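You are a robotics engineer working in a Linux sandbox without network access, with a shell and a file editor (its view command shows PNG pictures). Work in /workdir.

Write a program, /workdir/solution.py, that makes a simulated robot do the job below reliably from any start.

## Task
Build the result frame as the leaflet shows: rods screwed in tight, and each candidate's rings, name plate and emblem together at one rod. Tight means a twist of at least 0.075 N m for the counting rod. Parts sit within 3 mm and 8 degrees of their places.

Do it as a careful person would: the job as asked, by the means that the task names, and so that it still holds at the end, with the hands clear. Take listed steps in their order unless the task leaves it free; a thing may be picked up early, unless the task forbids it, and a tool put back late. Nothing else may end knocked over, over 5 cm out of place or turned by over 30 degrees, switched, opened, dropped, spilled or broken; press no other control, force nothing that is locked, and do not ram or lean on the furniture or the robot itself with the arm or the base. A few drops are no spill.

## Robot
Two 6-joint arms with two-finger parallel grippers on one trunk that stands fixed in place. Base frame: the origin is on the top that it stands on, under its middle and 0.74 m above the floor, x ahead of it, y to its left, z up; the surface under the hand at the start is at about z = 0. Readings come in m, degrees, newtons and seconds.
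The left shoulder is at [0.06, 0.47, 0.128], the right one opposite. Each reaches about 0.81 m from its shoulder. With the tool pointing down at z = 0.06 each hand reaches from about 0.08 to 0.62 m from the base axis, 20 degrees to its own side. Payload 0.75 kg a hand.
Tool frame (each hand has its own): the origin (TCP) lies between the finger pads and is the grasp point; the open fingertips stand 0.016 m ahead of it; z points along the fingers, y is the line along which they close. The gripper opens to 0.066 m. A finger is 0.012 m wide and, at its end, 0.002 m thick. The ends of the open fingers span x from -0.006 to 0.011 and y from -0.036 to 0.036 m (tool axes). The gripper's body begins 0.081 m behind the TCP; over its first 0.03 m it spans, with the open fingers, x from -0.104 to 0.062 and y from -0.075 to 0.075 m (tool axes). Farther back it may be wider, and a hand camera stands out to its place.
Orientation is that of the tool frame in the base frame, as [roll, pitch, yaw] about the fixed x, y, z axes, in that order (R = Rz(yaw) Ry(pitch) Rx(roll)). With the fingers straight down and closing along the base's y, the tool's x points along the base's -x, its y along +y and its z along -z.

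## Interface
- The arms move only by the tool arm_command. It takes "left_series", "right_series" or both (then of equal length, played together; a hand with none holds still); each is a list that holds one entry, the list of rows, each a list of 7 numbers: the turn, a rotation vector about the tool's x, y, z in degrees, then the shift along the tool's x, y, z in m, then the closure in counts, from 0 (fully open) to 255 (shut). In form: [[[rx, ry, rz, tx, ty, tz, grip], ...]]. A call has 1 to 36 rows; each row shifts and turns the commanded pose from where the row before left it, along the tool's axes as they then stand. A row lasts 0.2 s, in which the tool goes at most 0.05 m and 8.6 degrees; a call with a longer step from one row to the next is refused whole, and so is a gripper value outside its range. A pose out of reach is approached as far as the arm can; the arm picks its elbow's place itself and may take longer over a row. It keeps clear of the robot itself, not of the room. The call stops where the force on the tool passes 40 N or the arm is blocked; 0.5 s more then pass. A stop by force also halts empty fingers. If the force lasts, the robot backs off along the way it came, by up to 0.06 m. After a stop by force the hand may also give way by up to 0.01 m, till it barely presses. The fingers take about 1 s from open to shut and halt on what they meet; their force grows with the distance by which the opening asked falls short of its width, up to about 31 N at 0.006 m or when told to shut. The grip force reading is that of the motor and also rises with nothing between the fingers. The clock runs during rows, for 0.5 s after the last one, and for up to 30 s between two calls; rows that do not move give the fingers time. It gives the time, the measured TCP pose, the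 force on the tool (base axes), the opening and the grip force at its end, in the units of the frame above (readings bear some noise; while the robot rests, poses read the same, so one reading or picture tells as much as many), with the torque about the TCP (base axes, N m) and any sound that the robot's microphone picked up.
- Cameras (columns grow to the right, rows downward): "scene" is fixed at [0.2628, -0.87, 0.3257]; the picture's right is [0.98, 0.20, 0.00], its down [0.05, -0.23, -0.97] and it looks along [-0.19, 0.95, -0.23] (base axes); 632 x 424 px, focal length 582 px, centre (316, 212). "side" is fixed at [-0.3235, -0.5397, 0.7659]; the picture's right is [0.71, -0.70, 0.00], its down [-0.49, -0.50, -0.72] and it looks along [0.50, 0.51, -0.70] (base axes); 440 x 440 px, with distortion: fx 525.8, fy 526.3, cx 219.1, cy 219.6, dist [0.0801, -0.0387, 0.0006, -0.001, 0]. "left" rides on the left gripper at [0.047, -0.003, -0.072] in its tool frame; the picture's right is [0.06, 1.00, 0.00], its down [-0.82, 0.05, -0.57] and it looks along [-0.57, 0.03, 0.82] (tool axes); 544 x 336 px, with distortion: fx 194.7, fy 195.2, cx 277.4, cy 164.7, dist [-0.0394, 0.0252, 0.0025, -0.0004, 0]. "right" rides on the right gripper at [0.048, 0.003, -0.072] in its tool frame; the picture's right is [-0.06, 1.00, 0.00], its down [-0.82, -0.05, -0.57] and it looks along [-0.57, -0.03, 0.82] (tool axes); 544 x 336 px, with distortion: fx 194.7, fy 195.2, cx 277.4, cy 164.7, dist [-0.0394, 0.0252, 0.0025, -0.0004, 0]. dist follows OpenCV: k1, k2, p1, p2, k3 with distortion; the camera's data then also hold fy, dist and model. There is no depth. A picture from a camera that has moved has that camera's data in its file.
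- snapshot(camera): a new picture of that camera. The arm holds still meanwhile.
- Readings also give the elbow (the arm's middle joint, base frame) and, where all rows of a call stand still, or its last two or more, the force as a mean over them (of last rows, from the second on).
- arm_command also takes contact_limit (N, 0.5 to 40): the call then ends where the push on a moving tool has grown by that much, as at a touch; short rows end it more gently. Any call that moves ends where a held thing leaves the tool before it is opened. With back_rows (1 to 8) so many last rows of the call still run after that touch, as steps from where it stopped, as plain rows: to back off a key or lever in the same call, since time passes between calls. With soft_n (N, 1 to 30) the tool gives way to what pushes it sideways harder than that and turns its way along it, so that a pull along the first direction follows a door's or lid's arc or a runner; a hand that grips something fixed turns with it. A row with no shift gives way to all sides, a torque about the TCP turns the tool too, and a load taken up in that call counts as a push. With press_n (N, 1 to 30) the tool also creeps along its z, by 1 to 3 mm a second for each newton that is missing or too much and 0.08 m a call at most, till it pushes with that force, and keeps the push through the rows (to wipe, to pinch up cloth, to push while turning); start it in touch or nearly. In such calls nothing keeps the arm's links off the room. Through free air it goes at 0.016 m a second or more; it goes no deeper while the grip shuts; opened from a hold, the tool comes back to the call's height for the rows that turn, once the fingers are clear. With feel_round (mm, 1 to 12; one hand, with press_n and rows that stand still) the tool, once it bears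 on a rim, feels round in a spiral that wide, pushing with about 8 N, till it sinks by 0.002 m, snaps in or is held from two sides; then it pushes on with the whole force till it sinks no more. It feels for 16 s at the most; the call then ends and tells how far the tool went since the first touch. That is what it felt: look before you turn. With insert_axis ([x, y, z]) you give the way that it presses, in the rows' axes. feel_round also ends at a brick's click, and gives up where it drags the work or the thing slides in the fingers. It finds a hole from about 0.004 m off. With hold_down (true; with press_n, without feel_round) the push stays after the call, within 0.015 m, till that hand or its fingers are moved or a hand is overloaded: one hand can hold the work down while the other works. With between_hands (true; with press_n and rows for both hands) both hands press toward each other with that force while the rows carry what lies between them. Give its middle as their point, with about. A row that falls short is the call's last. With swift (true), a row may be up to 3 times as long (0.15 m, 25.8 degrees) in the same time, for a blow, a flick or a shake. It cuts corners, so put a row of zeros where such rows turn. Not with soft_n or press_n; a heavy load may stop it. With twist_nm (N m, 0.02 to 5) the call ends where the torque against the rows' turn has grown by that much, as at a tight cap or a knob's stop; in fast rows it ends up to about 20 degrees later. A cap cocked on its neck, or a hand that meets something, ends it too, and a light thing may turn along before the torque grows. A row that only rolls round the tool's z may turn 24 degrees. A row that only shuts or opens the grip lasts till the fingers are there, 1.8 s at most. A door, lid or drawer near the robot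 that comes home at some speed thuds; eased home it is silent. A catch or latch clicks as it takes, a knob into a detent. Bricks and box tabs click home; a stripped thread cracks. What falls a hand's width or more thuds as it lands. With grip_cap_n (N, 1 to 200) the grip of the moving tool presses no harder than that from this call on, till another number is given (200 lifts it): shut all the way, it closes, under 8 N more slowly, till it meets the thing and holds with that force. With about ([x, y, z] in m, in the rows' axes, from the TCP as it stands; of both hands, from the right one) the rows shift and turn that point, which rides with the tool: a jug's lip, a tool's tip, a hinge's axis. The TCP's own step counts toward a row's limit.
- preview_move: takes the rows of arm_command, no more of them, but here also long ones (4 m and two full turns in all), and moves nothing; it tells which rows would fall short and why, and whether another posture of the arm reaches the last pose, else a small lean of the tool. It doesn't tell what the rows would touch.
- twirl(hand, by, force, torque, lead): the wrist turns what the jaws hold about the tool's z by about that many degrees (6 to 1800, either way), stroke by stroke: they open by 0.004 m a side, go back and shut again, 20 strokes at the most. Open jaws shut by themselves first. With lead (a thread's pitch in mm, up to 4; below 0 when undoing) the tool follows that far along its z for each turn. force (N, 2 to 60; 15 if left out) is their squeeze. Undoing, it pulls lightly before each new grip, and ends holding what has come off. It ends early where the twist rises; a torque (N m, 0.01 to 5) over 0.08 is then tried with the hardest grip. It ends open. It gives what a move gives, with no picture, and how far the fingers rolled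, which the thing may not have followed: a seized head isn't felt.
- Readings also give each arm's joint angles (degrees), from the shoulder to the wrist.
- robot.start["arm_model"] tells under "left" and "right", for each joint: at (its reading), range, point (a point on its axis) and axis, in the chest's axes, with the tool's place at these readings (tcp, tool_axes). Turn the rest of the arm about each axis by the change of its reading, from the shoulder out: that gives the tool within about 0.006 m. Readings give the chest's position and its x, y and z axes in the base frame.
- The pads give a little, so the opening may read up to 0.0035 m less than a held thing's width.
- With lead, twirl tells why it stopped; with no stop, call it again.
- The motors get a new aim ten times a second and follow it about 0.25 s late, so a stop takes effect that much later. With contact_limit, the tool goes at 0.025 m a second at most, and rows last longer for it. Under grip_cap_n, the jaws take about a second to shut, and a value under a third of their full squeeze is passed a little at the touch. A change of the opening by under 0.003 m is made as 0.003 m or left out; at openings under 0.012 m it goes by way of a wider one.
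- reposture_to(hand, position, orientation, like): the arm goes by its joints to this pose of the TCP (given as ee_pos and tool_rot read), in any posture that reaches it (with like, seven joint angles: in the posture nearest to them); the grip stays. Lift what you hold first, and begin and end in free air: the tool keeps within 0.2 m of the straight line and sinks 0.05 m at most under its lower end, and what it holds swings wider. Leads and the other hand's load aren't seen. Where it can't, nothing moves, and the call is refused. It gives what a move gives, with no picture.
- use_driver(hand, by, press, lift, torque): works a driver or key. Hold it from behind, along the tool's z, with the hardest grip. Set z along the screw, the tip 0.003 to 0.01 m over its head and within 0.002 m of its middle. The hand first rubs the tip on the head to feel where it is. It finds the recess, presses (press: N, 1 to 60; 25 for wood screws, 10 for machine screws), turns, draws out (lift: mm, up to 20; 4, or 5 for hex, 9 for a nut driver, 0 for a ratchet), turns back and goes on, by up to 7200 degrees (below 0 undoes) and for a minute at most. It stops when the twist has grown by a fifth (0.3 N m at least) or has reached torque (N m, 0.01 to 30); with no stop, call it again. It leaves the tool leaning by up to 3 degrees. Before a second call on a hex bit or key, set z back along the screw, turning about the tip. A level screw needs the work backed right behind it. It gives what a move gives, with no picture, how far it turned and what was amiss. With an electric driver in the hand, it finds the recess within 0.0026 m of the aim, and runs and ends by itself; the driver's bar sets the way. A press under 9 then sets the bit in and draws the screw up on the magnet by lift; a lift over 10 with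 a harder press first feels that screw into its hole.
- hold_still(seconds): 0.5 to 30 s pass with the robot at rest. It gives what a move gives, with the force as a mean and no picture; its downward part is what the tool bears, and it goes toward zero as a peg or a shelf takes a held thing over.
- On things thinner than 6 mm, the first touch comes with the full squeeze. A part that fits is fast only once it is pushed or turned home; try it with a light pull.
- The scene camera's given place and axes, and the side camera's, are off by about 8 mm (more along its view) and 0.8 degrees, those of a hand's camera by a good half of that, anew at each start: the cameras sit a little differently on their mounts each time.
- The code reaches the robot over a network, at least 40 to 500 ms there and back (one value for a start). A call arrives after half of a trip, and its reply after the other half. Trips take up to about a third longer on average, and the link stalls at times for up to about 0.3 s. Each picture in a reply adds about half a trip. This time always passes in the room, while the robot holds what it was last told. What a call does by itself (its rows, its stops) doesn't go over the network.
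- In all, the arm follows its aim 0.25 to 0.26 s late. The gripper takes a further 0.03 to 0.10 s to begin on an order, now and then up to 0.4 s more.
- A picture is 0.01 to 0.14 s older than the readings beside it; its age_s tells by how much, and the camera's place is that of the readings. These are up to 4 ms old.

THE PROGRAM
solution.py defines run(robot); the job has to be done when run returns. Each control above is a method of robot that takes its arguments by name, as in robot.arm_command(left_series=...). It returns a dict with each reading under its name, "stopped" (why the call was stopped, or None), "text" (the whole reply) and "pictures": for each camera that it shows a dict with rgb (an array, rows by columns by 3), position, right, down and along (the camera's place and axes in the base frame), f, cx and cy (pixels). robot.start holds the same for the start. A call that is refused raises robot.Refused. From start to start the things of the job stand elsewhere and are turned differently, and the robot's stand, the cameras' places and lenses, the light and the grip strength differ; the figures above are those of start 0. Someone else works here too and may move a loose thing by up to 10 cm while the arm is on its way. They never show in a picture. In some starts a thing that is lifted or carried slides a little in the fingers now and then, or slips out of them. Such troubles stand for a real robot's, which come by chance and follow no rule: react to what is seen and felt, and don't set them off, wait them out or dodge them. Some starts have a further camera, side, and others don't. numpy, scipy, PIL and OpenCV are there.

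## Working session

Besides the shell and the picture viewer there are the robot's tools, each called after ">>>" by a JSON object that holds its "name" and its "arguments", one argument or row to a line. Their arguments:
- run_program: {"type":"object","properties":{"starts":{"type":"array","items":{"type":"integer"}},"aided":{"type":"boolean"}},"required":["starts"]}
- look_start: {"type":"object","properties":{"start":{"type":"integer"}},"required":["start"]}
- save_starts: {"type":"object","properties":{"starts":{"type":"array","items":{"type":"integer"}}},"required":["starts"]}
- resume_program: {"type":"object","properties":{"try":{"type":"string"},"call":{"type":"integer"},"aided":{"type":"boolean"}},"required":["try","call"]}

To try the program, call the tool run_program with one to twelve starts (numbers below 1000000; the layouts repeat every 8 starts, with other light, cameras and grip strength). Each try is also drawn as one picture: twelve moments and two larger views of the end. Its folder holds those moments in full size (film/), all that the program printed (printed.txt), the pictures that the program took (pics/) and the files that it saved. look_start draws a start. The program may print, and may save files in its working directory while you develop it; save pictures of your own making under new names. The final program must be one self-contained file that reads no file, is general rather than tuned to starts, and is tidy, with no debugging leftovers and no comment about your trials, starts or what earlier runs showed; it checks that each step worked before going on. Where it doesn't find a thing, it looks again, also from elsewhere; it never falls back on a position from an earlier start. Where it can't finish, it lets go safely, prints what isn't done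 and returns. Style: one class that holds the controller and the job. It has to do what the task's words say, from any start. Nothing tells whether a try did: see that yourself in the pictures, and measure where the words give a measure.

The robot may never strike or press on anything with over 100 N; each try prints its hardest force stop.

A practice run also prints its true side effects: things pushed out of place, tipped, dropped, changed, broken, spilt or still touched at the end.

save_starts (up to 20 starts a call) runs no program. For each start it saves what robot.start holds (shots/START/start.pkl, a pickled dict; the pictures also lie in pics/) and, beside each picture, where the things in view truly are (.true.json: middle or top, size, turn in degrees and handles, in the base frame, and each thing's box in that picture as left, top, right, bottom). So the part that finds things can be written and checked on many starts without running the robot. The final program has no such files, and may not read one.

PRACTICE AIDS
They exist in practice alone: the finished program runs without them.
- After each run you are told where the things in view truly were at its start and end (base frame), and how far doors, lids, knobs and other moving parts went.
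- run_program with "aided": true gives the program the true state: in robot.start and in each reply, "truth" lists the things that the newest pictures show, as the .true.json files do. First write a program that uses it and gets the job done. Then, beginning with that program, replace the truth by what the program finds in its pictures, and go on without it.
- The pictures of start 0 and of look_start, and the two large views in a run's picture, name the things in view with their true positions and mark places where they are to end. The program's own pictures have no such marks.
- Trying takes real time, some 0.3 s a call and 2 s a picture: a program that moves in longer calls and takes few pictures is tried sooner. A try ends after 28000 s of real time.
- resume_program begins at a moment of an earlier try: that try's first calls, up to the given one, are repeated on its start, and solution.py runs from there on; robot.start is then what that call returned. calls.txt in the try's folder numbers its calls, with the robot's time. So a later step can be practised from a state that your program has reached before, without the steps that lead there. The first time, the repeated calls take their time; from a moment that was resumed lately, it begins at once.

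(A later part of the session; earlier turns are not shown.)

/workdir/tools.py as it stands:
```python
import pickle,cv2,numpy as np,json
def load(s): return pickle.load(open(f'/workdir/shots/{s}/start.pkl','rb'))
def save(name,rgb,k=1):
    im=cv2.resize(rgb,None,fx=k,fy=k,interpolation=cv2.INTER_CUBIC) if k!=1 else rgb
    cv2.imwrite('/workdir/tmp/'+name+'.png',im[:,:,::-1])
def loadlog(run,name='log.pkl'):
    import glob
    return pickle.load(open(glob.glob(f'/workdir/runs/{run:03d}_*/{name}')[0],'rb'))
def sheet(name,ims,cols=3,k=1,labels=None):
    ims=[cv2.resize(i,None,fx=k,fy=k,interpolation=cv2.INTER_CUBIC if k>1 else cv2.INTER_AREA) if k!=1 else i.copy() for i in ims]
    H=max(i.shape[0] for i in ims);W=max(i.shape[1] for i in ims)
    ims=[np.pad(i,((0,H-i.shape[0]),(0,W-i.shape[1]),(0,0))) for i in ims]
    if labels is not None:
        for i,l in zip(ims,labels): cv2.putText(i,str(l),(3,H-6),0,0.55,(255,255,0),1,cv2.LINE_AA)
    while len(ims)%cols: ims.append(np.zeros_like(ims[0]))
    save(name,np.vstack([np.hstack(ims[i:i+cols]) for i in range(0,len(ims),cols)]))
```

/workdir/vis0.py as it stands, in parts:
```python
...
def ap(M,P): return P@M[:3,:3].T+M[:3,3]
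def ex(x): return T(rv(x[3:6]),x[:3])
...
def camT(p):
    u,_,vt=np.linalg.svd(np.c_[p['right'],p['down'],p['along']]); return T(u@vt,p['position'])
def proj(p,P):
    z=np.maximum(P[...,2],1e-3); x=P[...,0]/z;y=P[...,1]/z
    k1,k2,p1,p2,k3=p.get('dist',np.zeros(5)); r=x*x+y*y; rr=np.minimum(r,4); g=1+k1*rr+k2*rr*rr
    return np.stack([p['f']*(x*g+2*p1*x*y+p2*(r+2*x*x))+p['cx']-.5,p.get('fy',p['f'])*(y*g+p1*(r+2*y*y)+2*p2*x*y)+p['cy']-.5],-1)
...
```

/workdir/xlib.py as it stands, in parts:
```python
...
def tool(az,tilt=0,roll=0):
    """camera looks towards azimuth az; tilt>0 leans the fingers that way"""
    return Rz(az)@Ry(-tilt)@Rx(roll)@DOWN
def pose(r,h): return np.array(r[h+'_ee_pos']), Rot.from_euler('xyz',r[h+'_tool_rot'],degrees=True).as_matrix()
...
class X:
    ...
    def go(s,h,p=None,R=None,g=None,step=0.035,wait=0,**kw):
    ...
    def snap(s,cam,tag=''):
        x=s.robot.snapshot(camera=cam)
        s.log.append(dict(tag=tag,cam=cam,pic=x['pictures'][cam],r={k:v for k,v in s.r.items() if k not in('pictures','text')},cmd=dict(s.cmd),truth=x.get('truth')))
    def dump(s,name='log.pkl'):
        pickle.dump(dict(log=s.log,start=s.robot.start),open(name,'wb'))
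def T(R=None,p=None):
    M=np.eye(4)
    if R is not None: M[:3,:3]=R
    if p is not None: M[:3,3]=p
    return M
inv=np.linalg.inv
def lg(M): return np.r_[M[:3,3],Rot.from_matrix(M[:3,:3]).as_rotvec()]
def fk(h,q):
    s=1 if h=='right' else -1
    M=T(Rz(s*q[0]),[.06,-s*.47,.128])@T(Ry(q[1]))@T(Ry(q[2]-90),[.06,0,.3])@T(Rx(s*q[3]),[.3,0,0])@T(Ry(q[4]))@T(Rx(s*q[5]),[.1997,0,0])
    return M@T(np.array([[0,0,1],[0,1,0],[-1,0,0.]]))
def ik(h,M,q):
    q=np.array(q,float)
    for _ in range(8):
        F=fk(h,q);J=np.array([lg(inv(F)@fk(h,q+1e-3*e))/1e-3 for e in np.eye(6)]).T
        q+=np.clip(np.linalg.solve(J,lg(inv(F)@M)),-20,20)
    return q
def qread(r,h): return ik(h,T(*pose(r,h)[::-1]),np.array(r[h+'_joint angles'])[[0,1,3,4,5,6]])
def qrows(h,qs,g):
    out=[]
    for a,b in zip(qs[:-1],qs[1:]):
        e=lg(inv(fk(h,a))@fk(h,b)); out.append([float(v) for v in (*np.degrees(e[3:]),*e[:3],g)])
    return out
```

View /workdir/tmp/a.png

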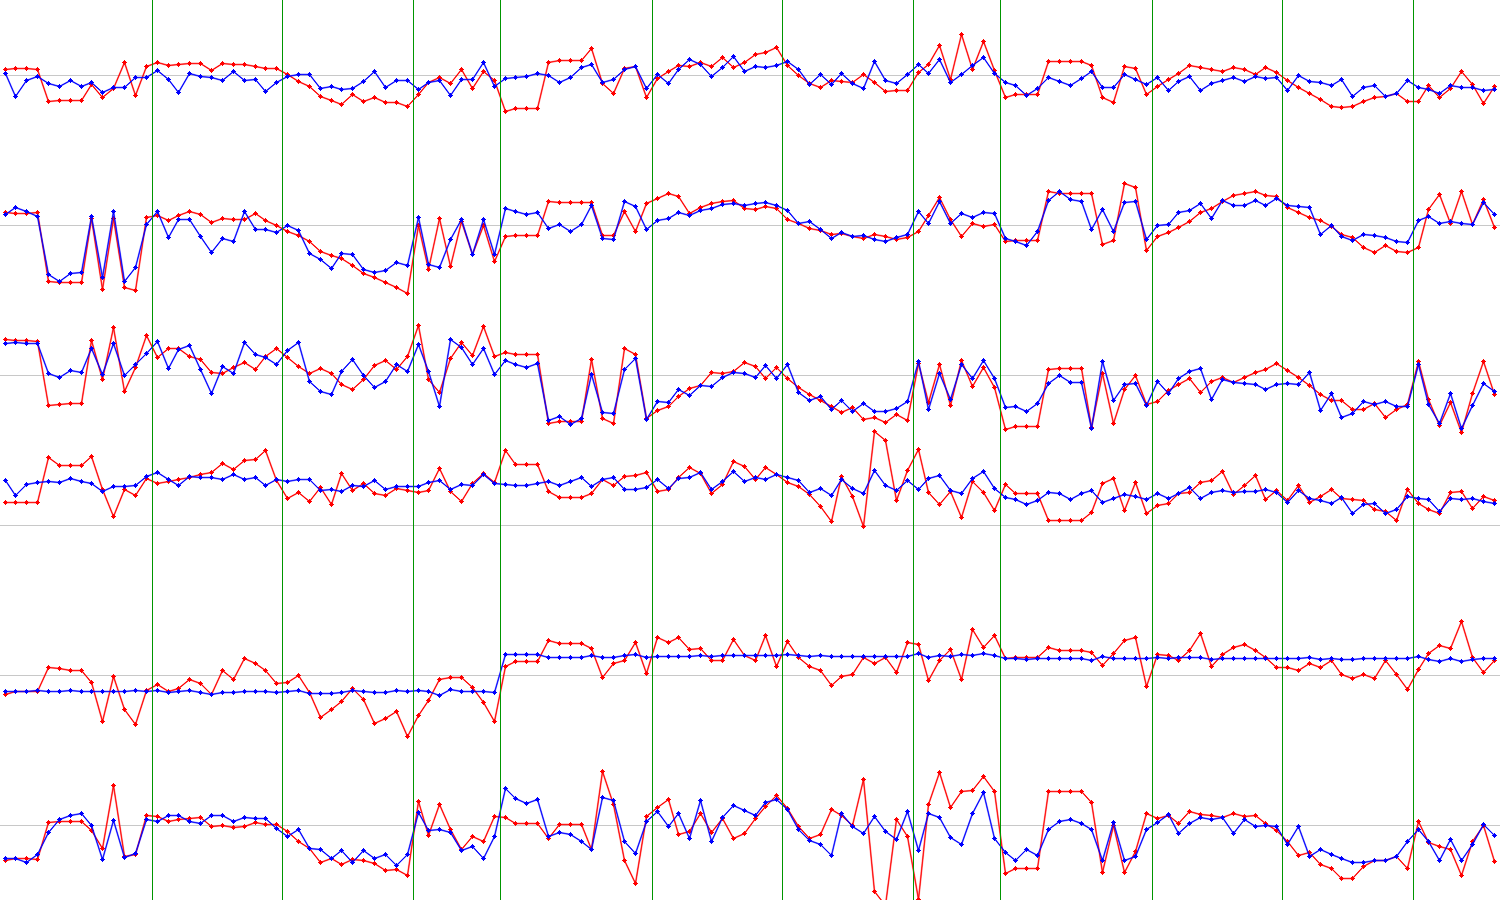

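```bash
cd /workdir; python3 -c "
from xlib import *
np.set_printoptions(precision=2,suppress=True,linewidth=170,sign=' ',floatmode='fixed')
for s in (0,1):
  rec=pickle.load(open(f'runs/005_start{s}/fr.pkl','rb'))
  for i in range(66,86) if s==0 else range(70,84):
    h,tag,qc,qm,F,M,t=rec[i];e=lg(inv(fk(h,qc))@fk(h,qm));print(tag[:4],qm,e[:3]*1e3,np.degrees(e[3:]),F,round(t-rec[i-1][6],1))
"
```

```text
ramp [ 72.64 -25.90 141.17  11.44  43.14 -23.80] [-1.12 -2.68 -2.44] [ 0.64 -0.56 -0.26] [0.9, -0.4, 2.2] 0.8
ramp [ 72.92 -25.80 141.25  11.27  42.99 -23.44] [-2.14 -2.94 -2.55] [ 0.87 -0.77 -0.38] [2.7, 0.1, 2.8] 0.9
ramp [ 72.96 -25.51 141.23  11.45  43.31 -23.37] [-2.19 -3.12 -2.40] [ 0.78 -0.59 -0.31] [0.6, 0.8, 2.2] 0.8
ramp [ 72.94 -25.38 141.41  11.73  43.50 -23.44] [-1.57 -3.22 -2.18] [ 0.69 -0.51 -0.24] [0.9, -0.5, 2.3] 0.9
ramp [ 73.03 -25.31 141.73  11.70  43.30 -23.47] [-1.09 -3.84 -1.71] [ 0.88 -0.62 -0.46] [1.7, 1.8, 3.1] 0.8
ramp [ 73.06 -25.16 141.66  11.90  43.81 -23.50] [-1.14 -3.79 -2.28] [ 0.74 -0.43 -0.47] [1.4, -0.5, 1.9] 0.9
ramp [ 73.24 -25.03 141.73  11.89  43.39 -23.45] [-0.58 -2.41 -0.44] [ 0.58 -0.31 -0.45] [2.7, 3.6, 1.1] 0.9
ramp [ 73.29 -25.05 141.76  11.81  43.46 -23.34] [ 1.17 -1.10  0.60] [ 0.35  0.10 -0.31] [0.5, 0.6, -1.8] 0.8
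ramp [ 73.32 -25.06 141.76  11.80  43.46 -23.31] [ 2.48  0.14  1.57] [ 0.12  0.41 -0.18] [-2.2, -1.1, -0.9] 0.9
ramp [ 73.25 -25.15 141.73  11.83  43.38 -23.48] [ 3.14  0.92  2.03] [-0.05  0.53 -0.15] [-0.3, 1.1, -2.6] 0.8
ramp [ 73.02 -25.17 141.73  11.90  43.45 -23.91] [ 4.66  1.28  2.76] [-0.25  0.84 -0.21] [-2.0, 0.3, -3.9] 0.9
ramp [ 72.91 -25.31 141.69  11.21  43.22 -23.96] [ 5.43  0.08  2.99] [ 0.12  0.96 -0.55] [0.4, 0.6, -2.8] 0.9
ramp [ 72.81 -25.36 141.50  11.35  43.07 -23.95] [ 4.71  0.60  3.05] [-0.04  0.87 -0.25] [-1.6, -0.8, -3.7] 0.9
ramp [ 72.56 -25.45 141.57  11.60  42.74 -24.65] [ 5.25  0.80  3.77] [-0.20  0.78 -0.41] [-2.0, 1.2, -3.3] 0.9
ramp [ 72.56 -25.64 141.43  10.29  42.70 -23.37] [ 6.18 -1.07  3.41] [ 0.48  1.08 -0.01] [1.7, -0.9, -4.2] 0.9
ramp [ 72.60 -25.72 141.38  10.29  42.50 -23.31] [ 6.29 -0.05  3.91] [ 0.35  1.09  0.11] [-1.0, 0.4, -4.3] 0.8
ramp [ 72.46 -25.77 141.13  10.92  42.57 -24.51] [ 5.43  1.58  3.76] [-0.18  1.00 -0.40] [-1.7, 0.4, -4.1] 0.9
ramp [ 72.34 -25.95 141.12  10.42  42.07 -24.42] [ 5.22  0.40  3.86] [ 0.19  0.80 -0.46] [0.3, 0.8, -3.1] 0.9
big [ 73.54 -27.59 141.66   8.66  43.59 -25.13] [-1.24 -3.17 -0.16] [ 0.79 -0.12  0.29] [1.9, 5.2, 0.4] 1.0
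dith [ 71.90 -26.44 140.80  10.69  42.55 -24.82] [ 3.56 -0.90  0.54] [ 0.23  0.40 -0.36] [-0.6, -3.5, -0.9] 2.7
ramp [ 73.26 -25.35 141.64  11.49  43.57 -22.90] [-0.91 -3.02 -2.07] [ 0.85 -0.42 -0.26] [0.4, -1.2, 0.6] 0.8
ramp [ 73.24 -25.26 141.66  11.85  43.66 -22.91] [-1.90 -3.25 -2.60] [ 0.79 -0.65 -0.11] [1.4, 2.4, 2.3] 0.9
ramp [ 73.30 -25.30 141.71  11.85  43.87 -22.85] [ 0.26 -1.57 -1.59] [ 0.46 -0.14  0.03] [0.1, 1.4, 1.2] 0.8
ramp [ 73.11 -25.31 141.73  12.18  43.67 -23.93] [ 0.88 -0.84 -0.68] [ 0.18 -0.09 -0.51] [-0.7, -0.3, 1.7] 0.8
ramp [ 73.04 -25.31 141.76  12.27  43.57 -24.07] [ 1.98  0.09  0.37] [-0.05  0.12 -0.38] [-0.1, 2.2, -0.6] 0.8
ramp [ 73.02 -25.24 141.66  11.99  43.40 -23.97] [ 2.50  0.15  1.29] [-0.02  0.33 -0.35] [0.9, 1.9, -1.6] 0.9
ramp [ 72.98 -25.28 141.68  11.92  43.40 -24.05] [ 3.98  1.01  2.17] [-0.19  0.65 -0.31] [-1.2, -0.7, -2.5] 0.8
ramp [ 72.90 -25.31 141.69  11.20  43.21 -23.70] [ 5.43 -0.02  2.98] [ 0.13  0.96 -0.28] [0.1, -0.6, -4.7] 0.8
ramp [ 72.96 -25.59 141.76  11.09  43.07 -23.63] [ 6.24  1.09  3.05] [ 0.06  0.97 -0.25] [-1.1, 0.4, -3.8] 0.8
ramp [ 72.95 -25.52 141.60  11.10  42.95 -23.73] [ 6.12  1.90  3.74] [-0.12  1.08 -0.22] [-1.9, -0.4, -3.3] 0.8
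ramp [ 72.61 -25.53 141.36  11.03  42.77 -24.15] [ 5.42  0.73  3.67] [-0.04  0.99 -0.28] [0.4, -0.4, -4.4] 0.9
ramp [ 72.63 -25.74 141.33  10.89  42.54 -23.91] [ 5.41  1.35  3.66] [-0.04  0.89 -0.07] [-0.9, -0.1, -4.8] 0.8
ramp [ 72.32 -25.90 141.23  11.07  42.54 -24.57] [ 5.75  1.38  3.50] [-0.20  0.90 -0.22] [-1.8, -0.2, -4.3] 0.8
ramp [ 72.07 -25.98 141.22  11.10  42.42 -24.90] [ 6.60  1.30  3.98] [-0.28  1.00 -0.18] [-2.3, -0.4, -3.5] 0.9
```

```bash
cd /workdir
cat > fin1.py <<'E'
from ba import *
D=loadlog(4);L=D['log'];S0=D['start']
ims=[]
for i in(40,47,44,11):
    im=(255*(L[i]['pic']['rgb'][100:,130:430]/255.)**.5).astype('u1');im=cv2.resize(im,None,fx=3,fy=3,interpolation=cv2.INTER_CUBIC)
    for u in range(150,430,50):
        for v in range(100,336,50): cv2.drawMarker(im,((u-130)*3+1,(v-100)*3+1),(0,255,255),0,8)
    ims.append(im)
sheet('a',ims,2)
E
python3 fin1.py
```

```text
(no output)
```

View /workdir/tmp/a.png

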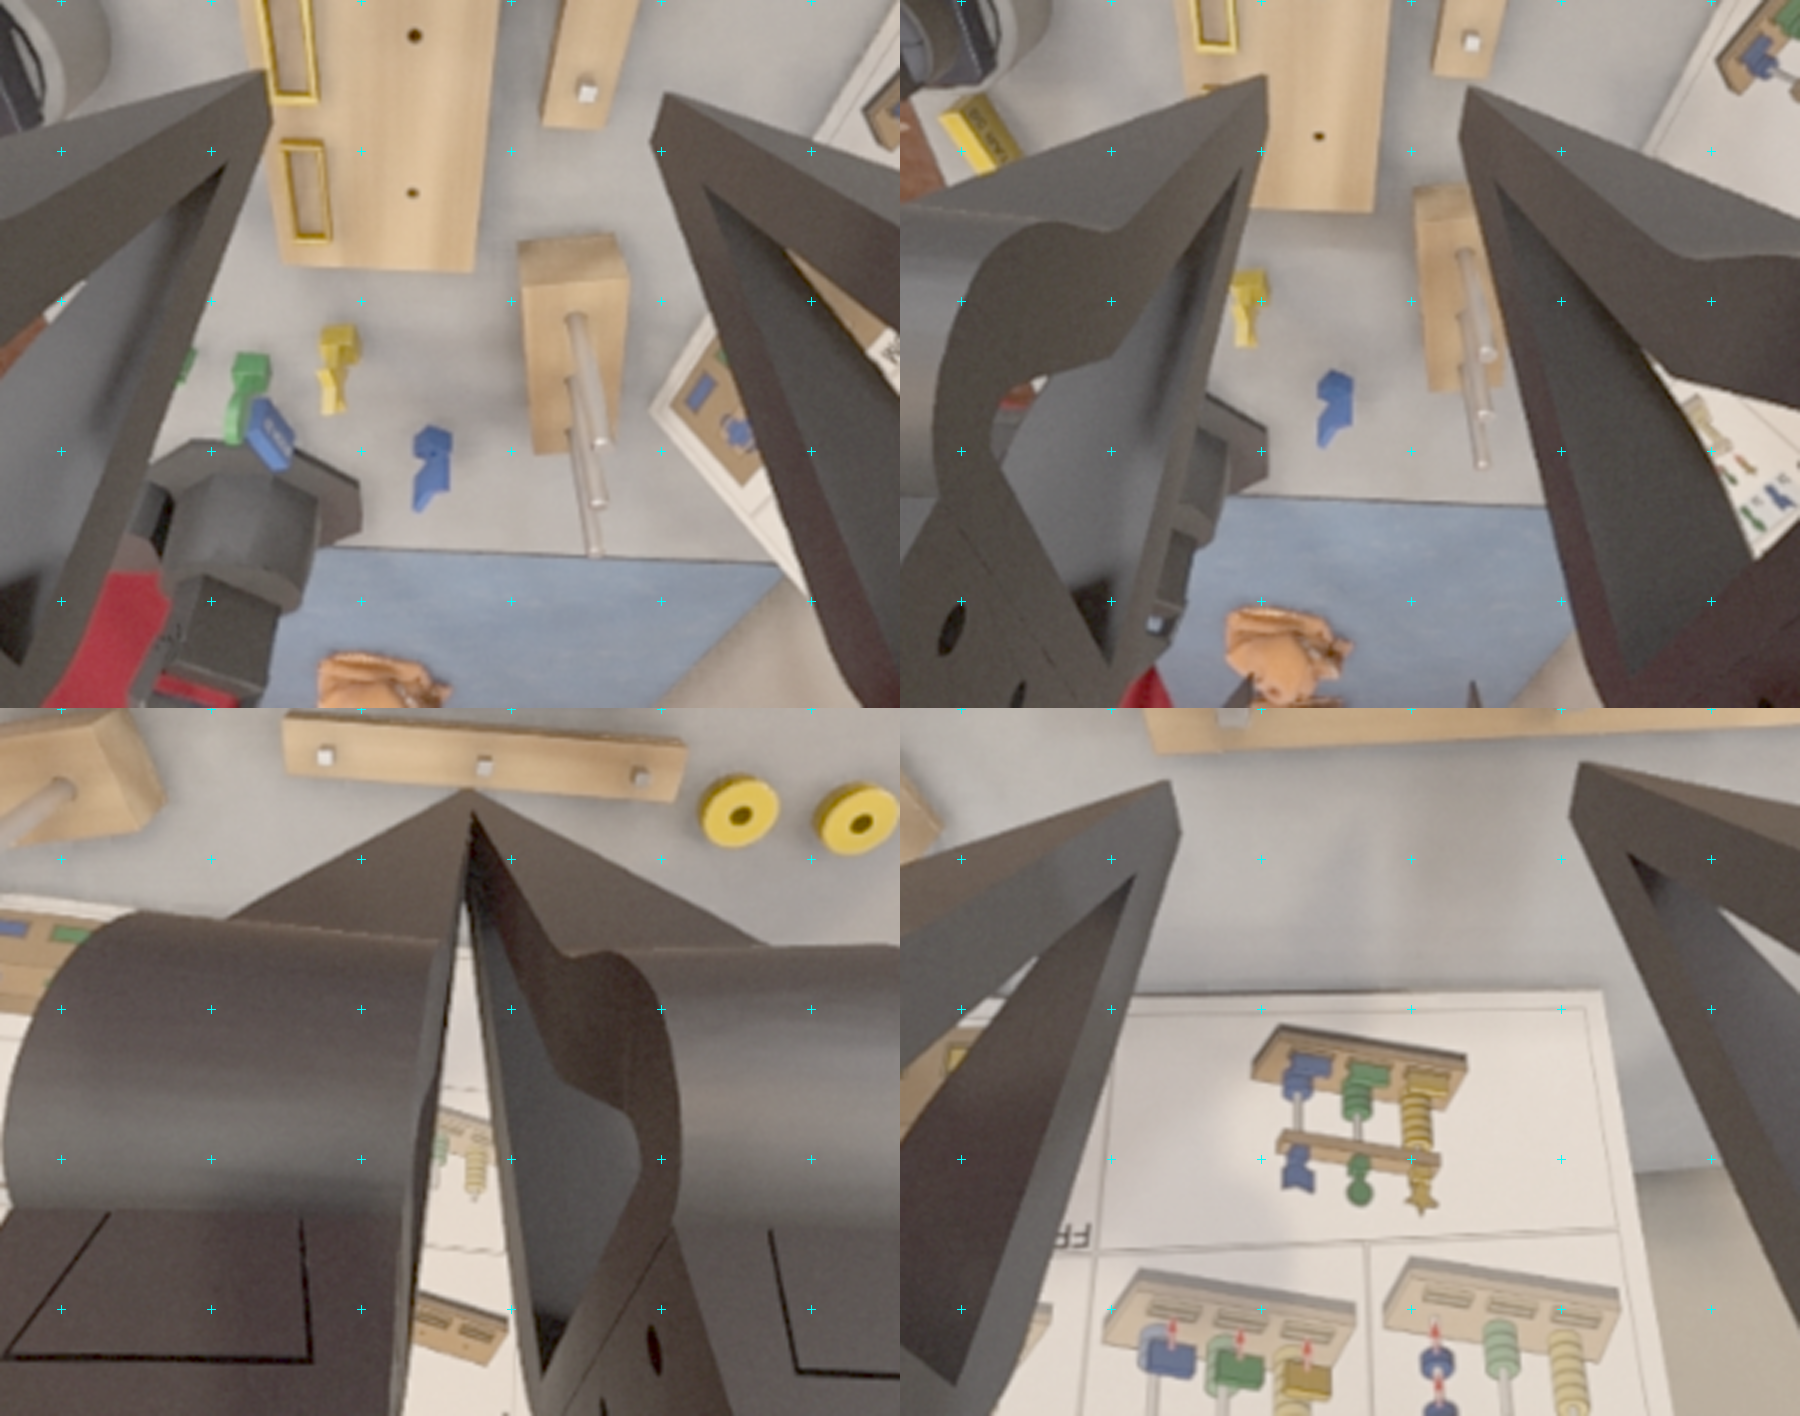

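```bash
cd /workdir; cat > fin2.py <<'E'
from ba import *
D=loadlog(4);L=D['log'];S0=D['start']
Mt={h:inv(T(*pose(S0,h)[::-1]))@camT(S0['pictures'][h]) for h in('left','right')}
M={'left':Mt['left']@ex(np.r_[-.0053,-.001,-.0021,np.radians([-.15,-.03,.06])]),'right':Mt['right']@ex(np.r_[-.0065,.0046,0,np.radians([.04,.06,.04])])}
print(M['left'][:3,3],M['right'][:3,3]);print([L[i]['r']['left_width'] for i in(40,44,46,47,48)])
O={'near':[(40,-1,265,70),(40,1,665,93),(47,-1,366,75),(47,1,568,86),(11,-1,269,72),(11,1,681,54)],
'far':[(40,-1,272,122),(40,1,651,142),(47,-1,369,125),(47,1,559,137),(11,-1,282,123),(11,1,669,107)],
'apex':[(40,-1,224,164),(40,1,705,185),(47,-1,342,168),(47,1,595,178),(11,-1,236,166),(11,1,728,143)],
'kink':[(47,-1,210,233),(47,1,775,258),(44,1,567,250)],
'vbot':[(40,-1,20,665),(47,-1,210,662),(47,1,732,675),(44,1,543,670),(11,-1,57,677)],
'ikink':[(47,-1,212,356),(47,1,790,374),(44,1,567,374)]}
for n,ob in O.items():
    def f(x):
        r=[]
        for i,s,u,v in ob:
            h=L[i]['cam'];w=L[i]['r'][h+'_width'];r+=list(proj(L[i]['pic'],ap(inv(M[h]),np.array([x[0],s*(w/2+x[1]),x[2]])))-[130+u/3-.33,100+v/3-.33])
        return r
    o=least_squares(f,[0,0,0]);print(n,(o.x*1e3).round(1),o.fun.round(1))
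E
python3 fin2.py
```

```text
[ 0.0483 -0.0071 -0.0727] [ 0.0454 -0.0028 -0.0737]
[0.0661, 0.0, 0.014, 0.0329, 0.049]
near [ 8.1  0.6 16.9] [ 0.1  0.3  0.8 -0.1  0.2  0.3  0.8  0.3 -0.2  0.5 -1.6 -1.2]
far [-1.2  0.2 16.4] [ 0.1  0.2  0.4 -0.  -0.1  0.7  0.2 -0.  -0.2  0.4 -0.8 -1.1]
apex [ 1.9  2.3 -1.7] [ 0.8 -0.3  0.8  0.5 -0.1  0.1  0.9  0.9 -0.1 -0.1 -1.1 -0.9]
kink [ 18.3   5.9 -37. ] [ 5.   0.4  0.8  0.1  4.5 -0.1]
vbot [-14.2   6.1 -55.6] [-1.   0.9  2.6  2.2  1.1  1.1  2.4  1.4  1.6 -5.4]
ikink [ 14.    4.5 -45.5] [ 2.1  0.4  0.3  1.1  1.9 -1.2]
```

```bash
cd /workdir
cat > e3.py <<'E'
import time
def run(robot):
    t0=time.time()
    x=X(robot); rec=[]
    S=[(.25,.22,.25,0,8),(.20,.20,.25,0,-12),(.15,.22,.25,0,-28),(.18,.14,.25,90,-15),(.20,.04,.20,170,-8),(.19,.0,.18,90,20),(.15,.03,.18,20,-5)]
    x.go('right',[.25,-.36,.26],tool(30))
    for h,s in(('left',1),('right',-1)):
        for i,(a,b,c,az,t) in enumerate(S):
            x.go(h,[a,s*b,c],tool(-s*az,t),wait=1); x.snap(h,i)
        if h=='left': x.go(h,[.25,s*.36,.26],tool(-s*30))
    print('survey',time.time()-t0,x.r['time'])
    x.dump()
    h='right';p,R=[.2,-.05,.17],tool(75)
    x.go(h,p,R); qm=qread(x.r,h); qc=ik(h,T(R,p),qm)
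    def do(tag,qs,**kw):
        nonlocal qc
        x.r=robot.arm_command(**{h+'_series':[qrows(h,[qc]+list(qs),0)]},**kw); qc=qs[-1]
        rec.append((h,tag,qc.copy(),qread(x.r,h),x.r[h+'_wrist_force'],x.r[h+'_moment'],x.r['time']))
    do('big',[qc+1,qc+2]);do('back',[qc-np.array([.25,.7,.45,.15,.15,.25])])
    for k in range(5): do('tiny',[qc+1e-4])
    for k in range(5): do('small',[qc+(-1)**k*.02])
    for k in range(5): do('wrist',[qc+np.array([0,0,0,.2,.2,0])])
    for k in range(5): do('wslow',[qc+np.array([0,0,0,.2,.2,0])*(i+1)/5 for i in range(5)])
    pickle.dump(rec,open('fr.pkl','wb'))
    print('all',time.time()-t0,x.r['time'])
E
cat xlib.py e3.py > solution.py; (sleep 75; top -b -n 1 | head -15 > tmp/top.txt) > /dev/null 2>&1 &
```

```text
(no output)
```

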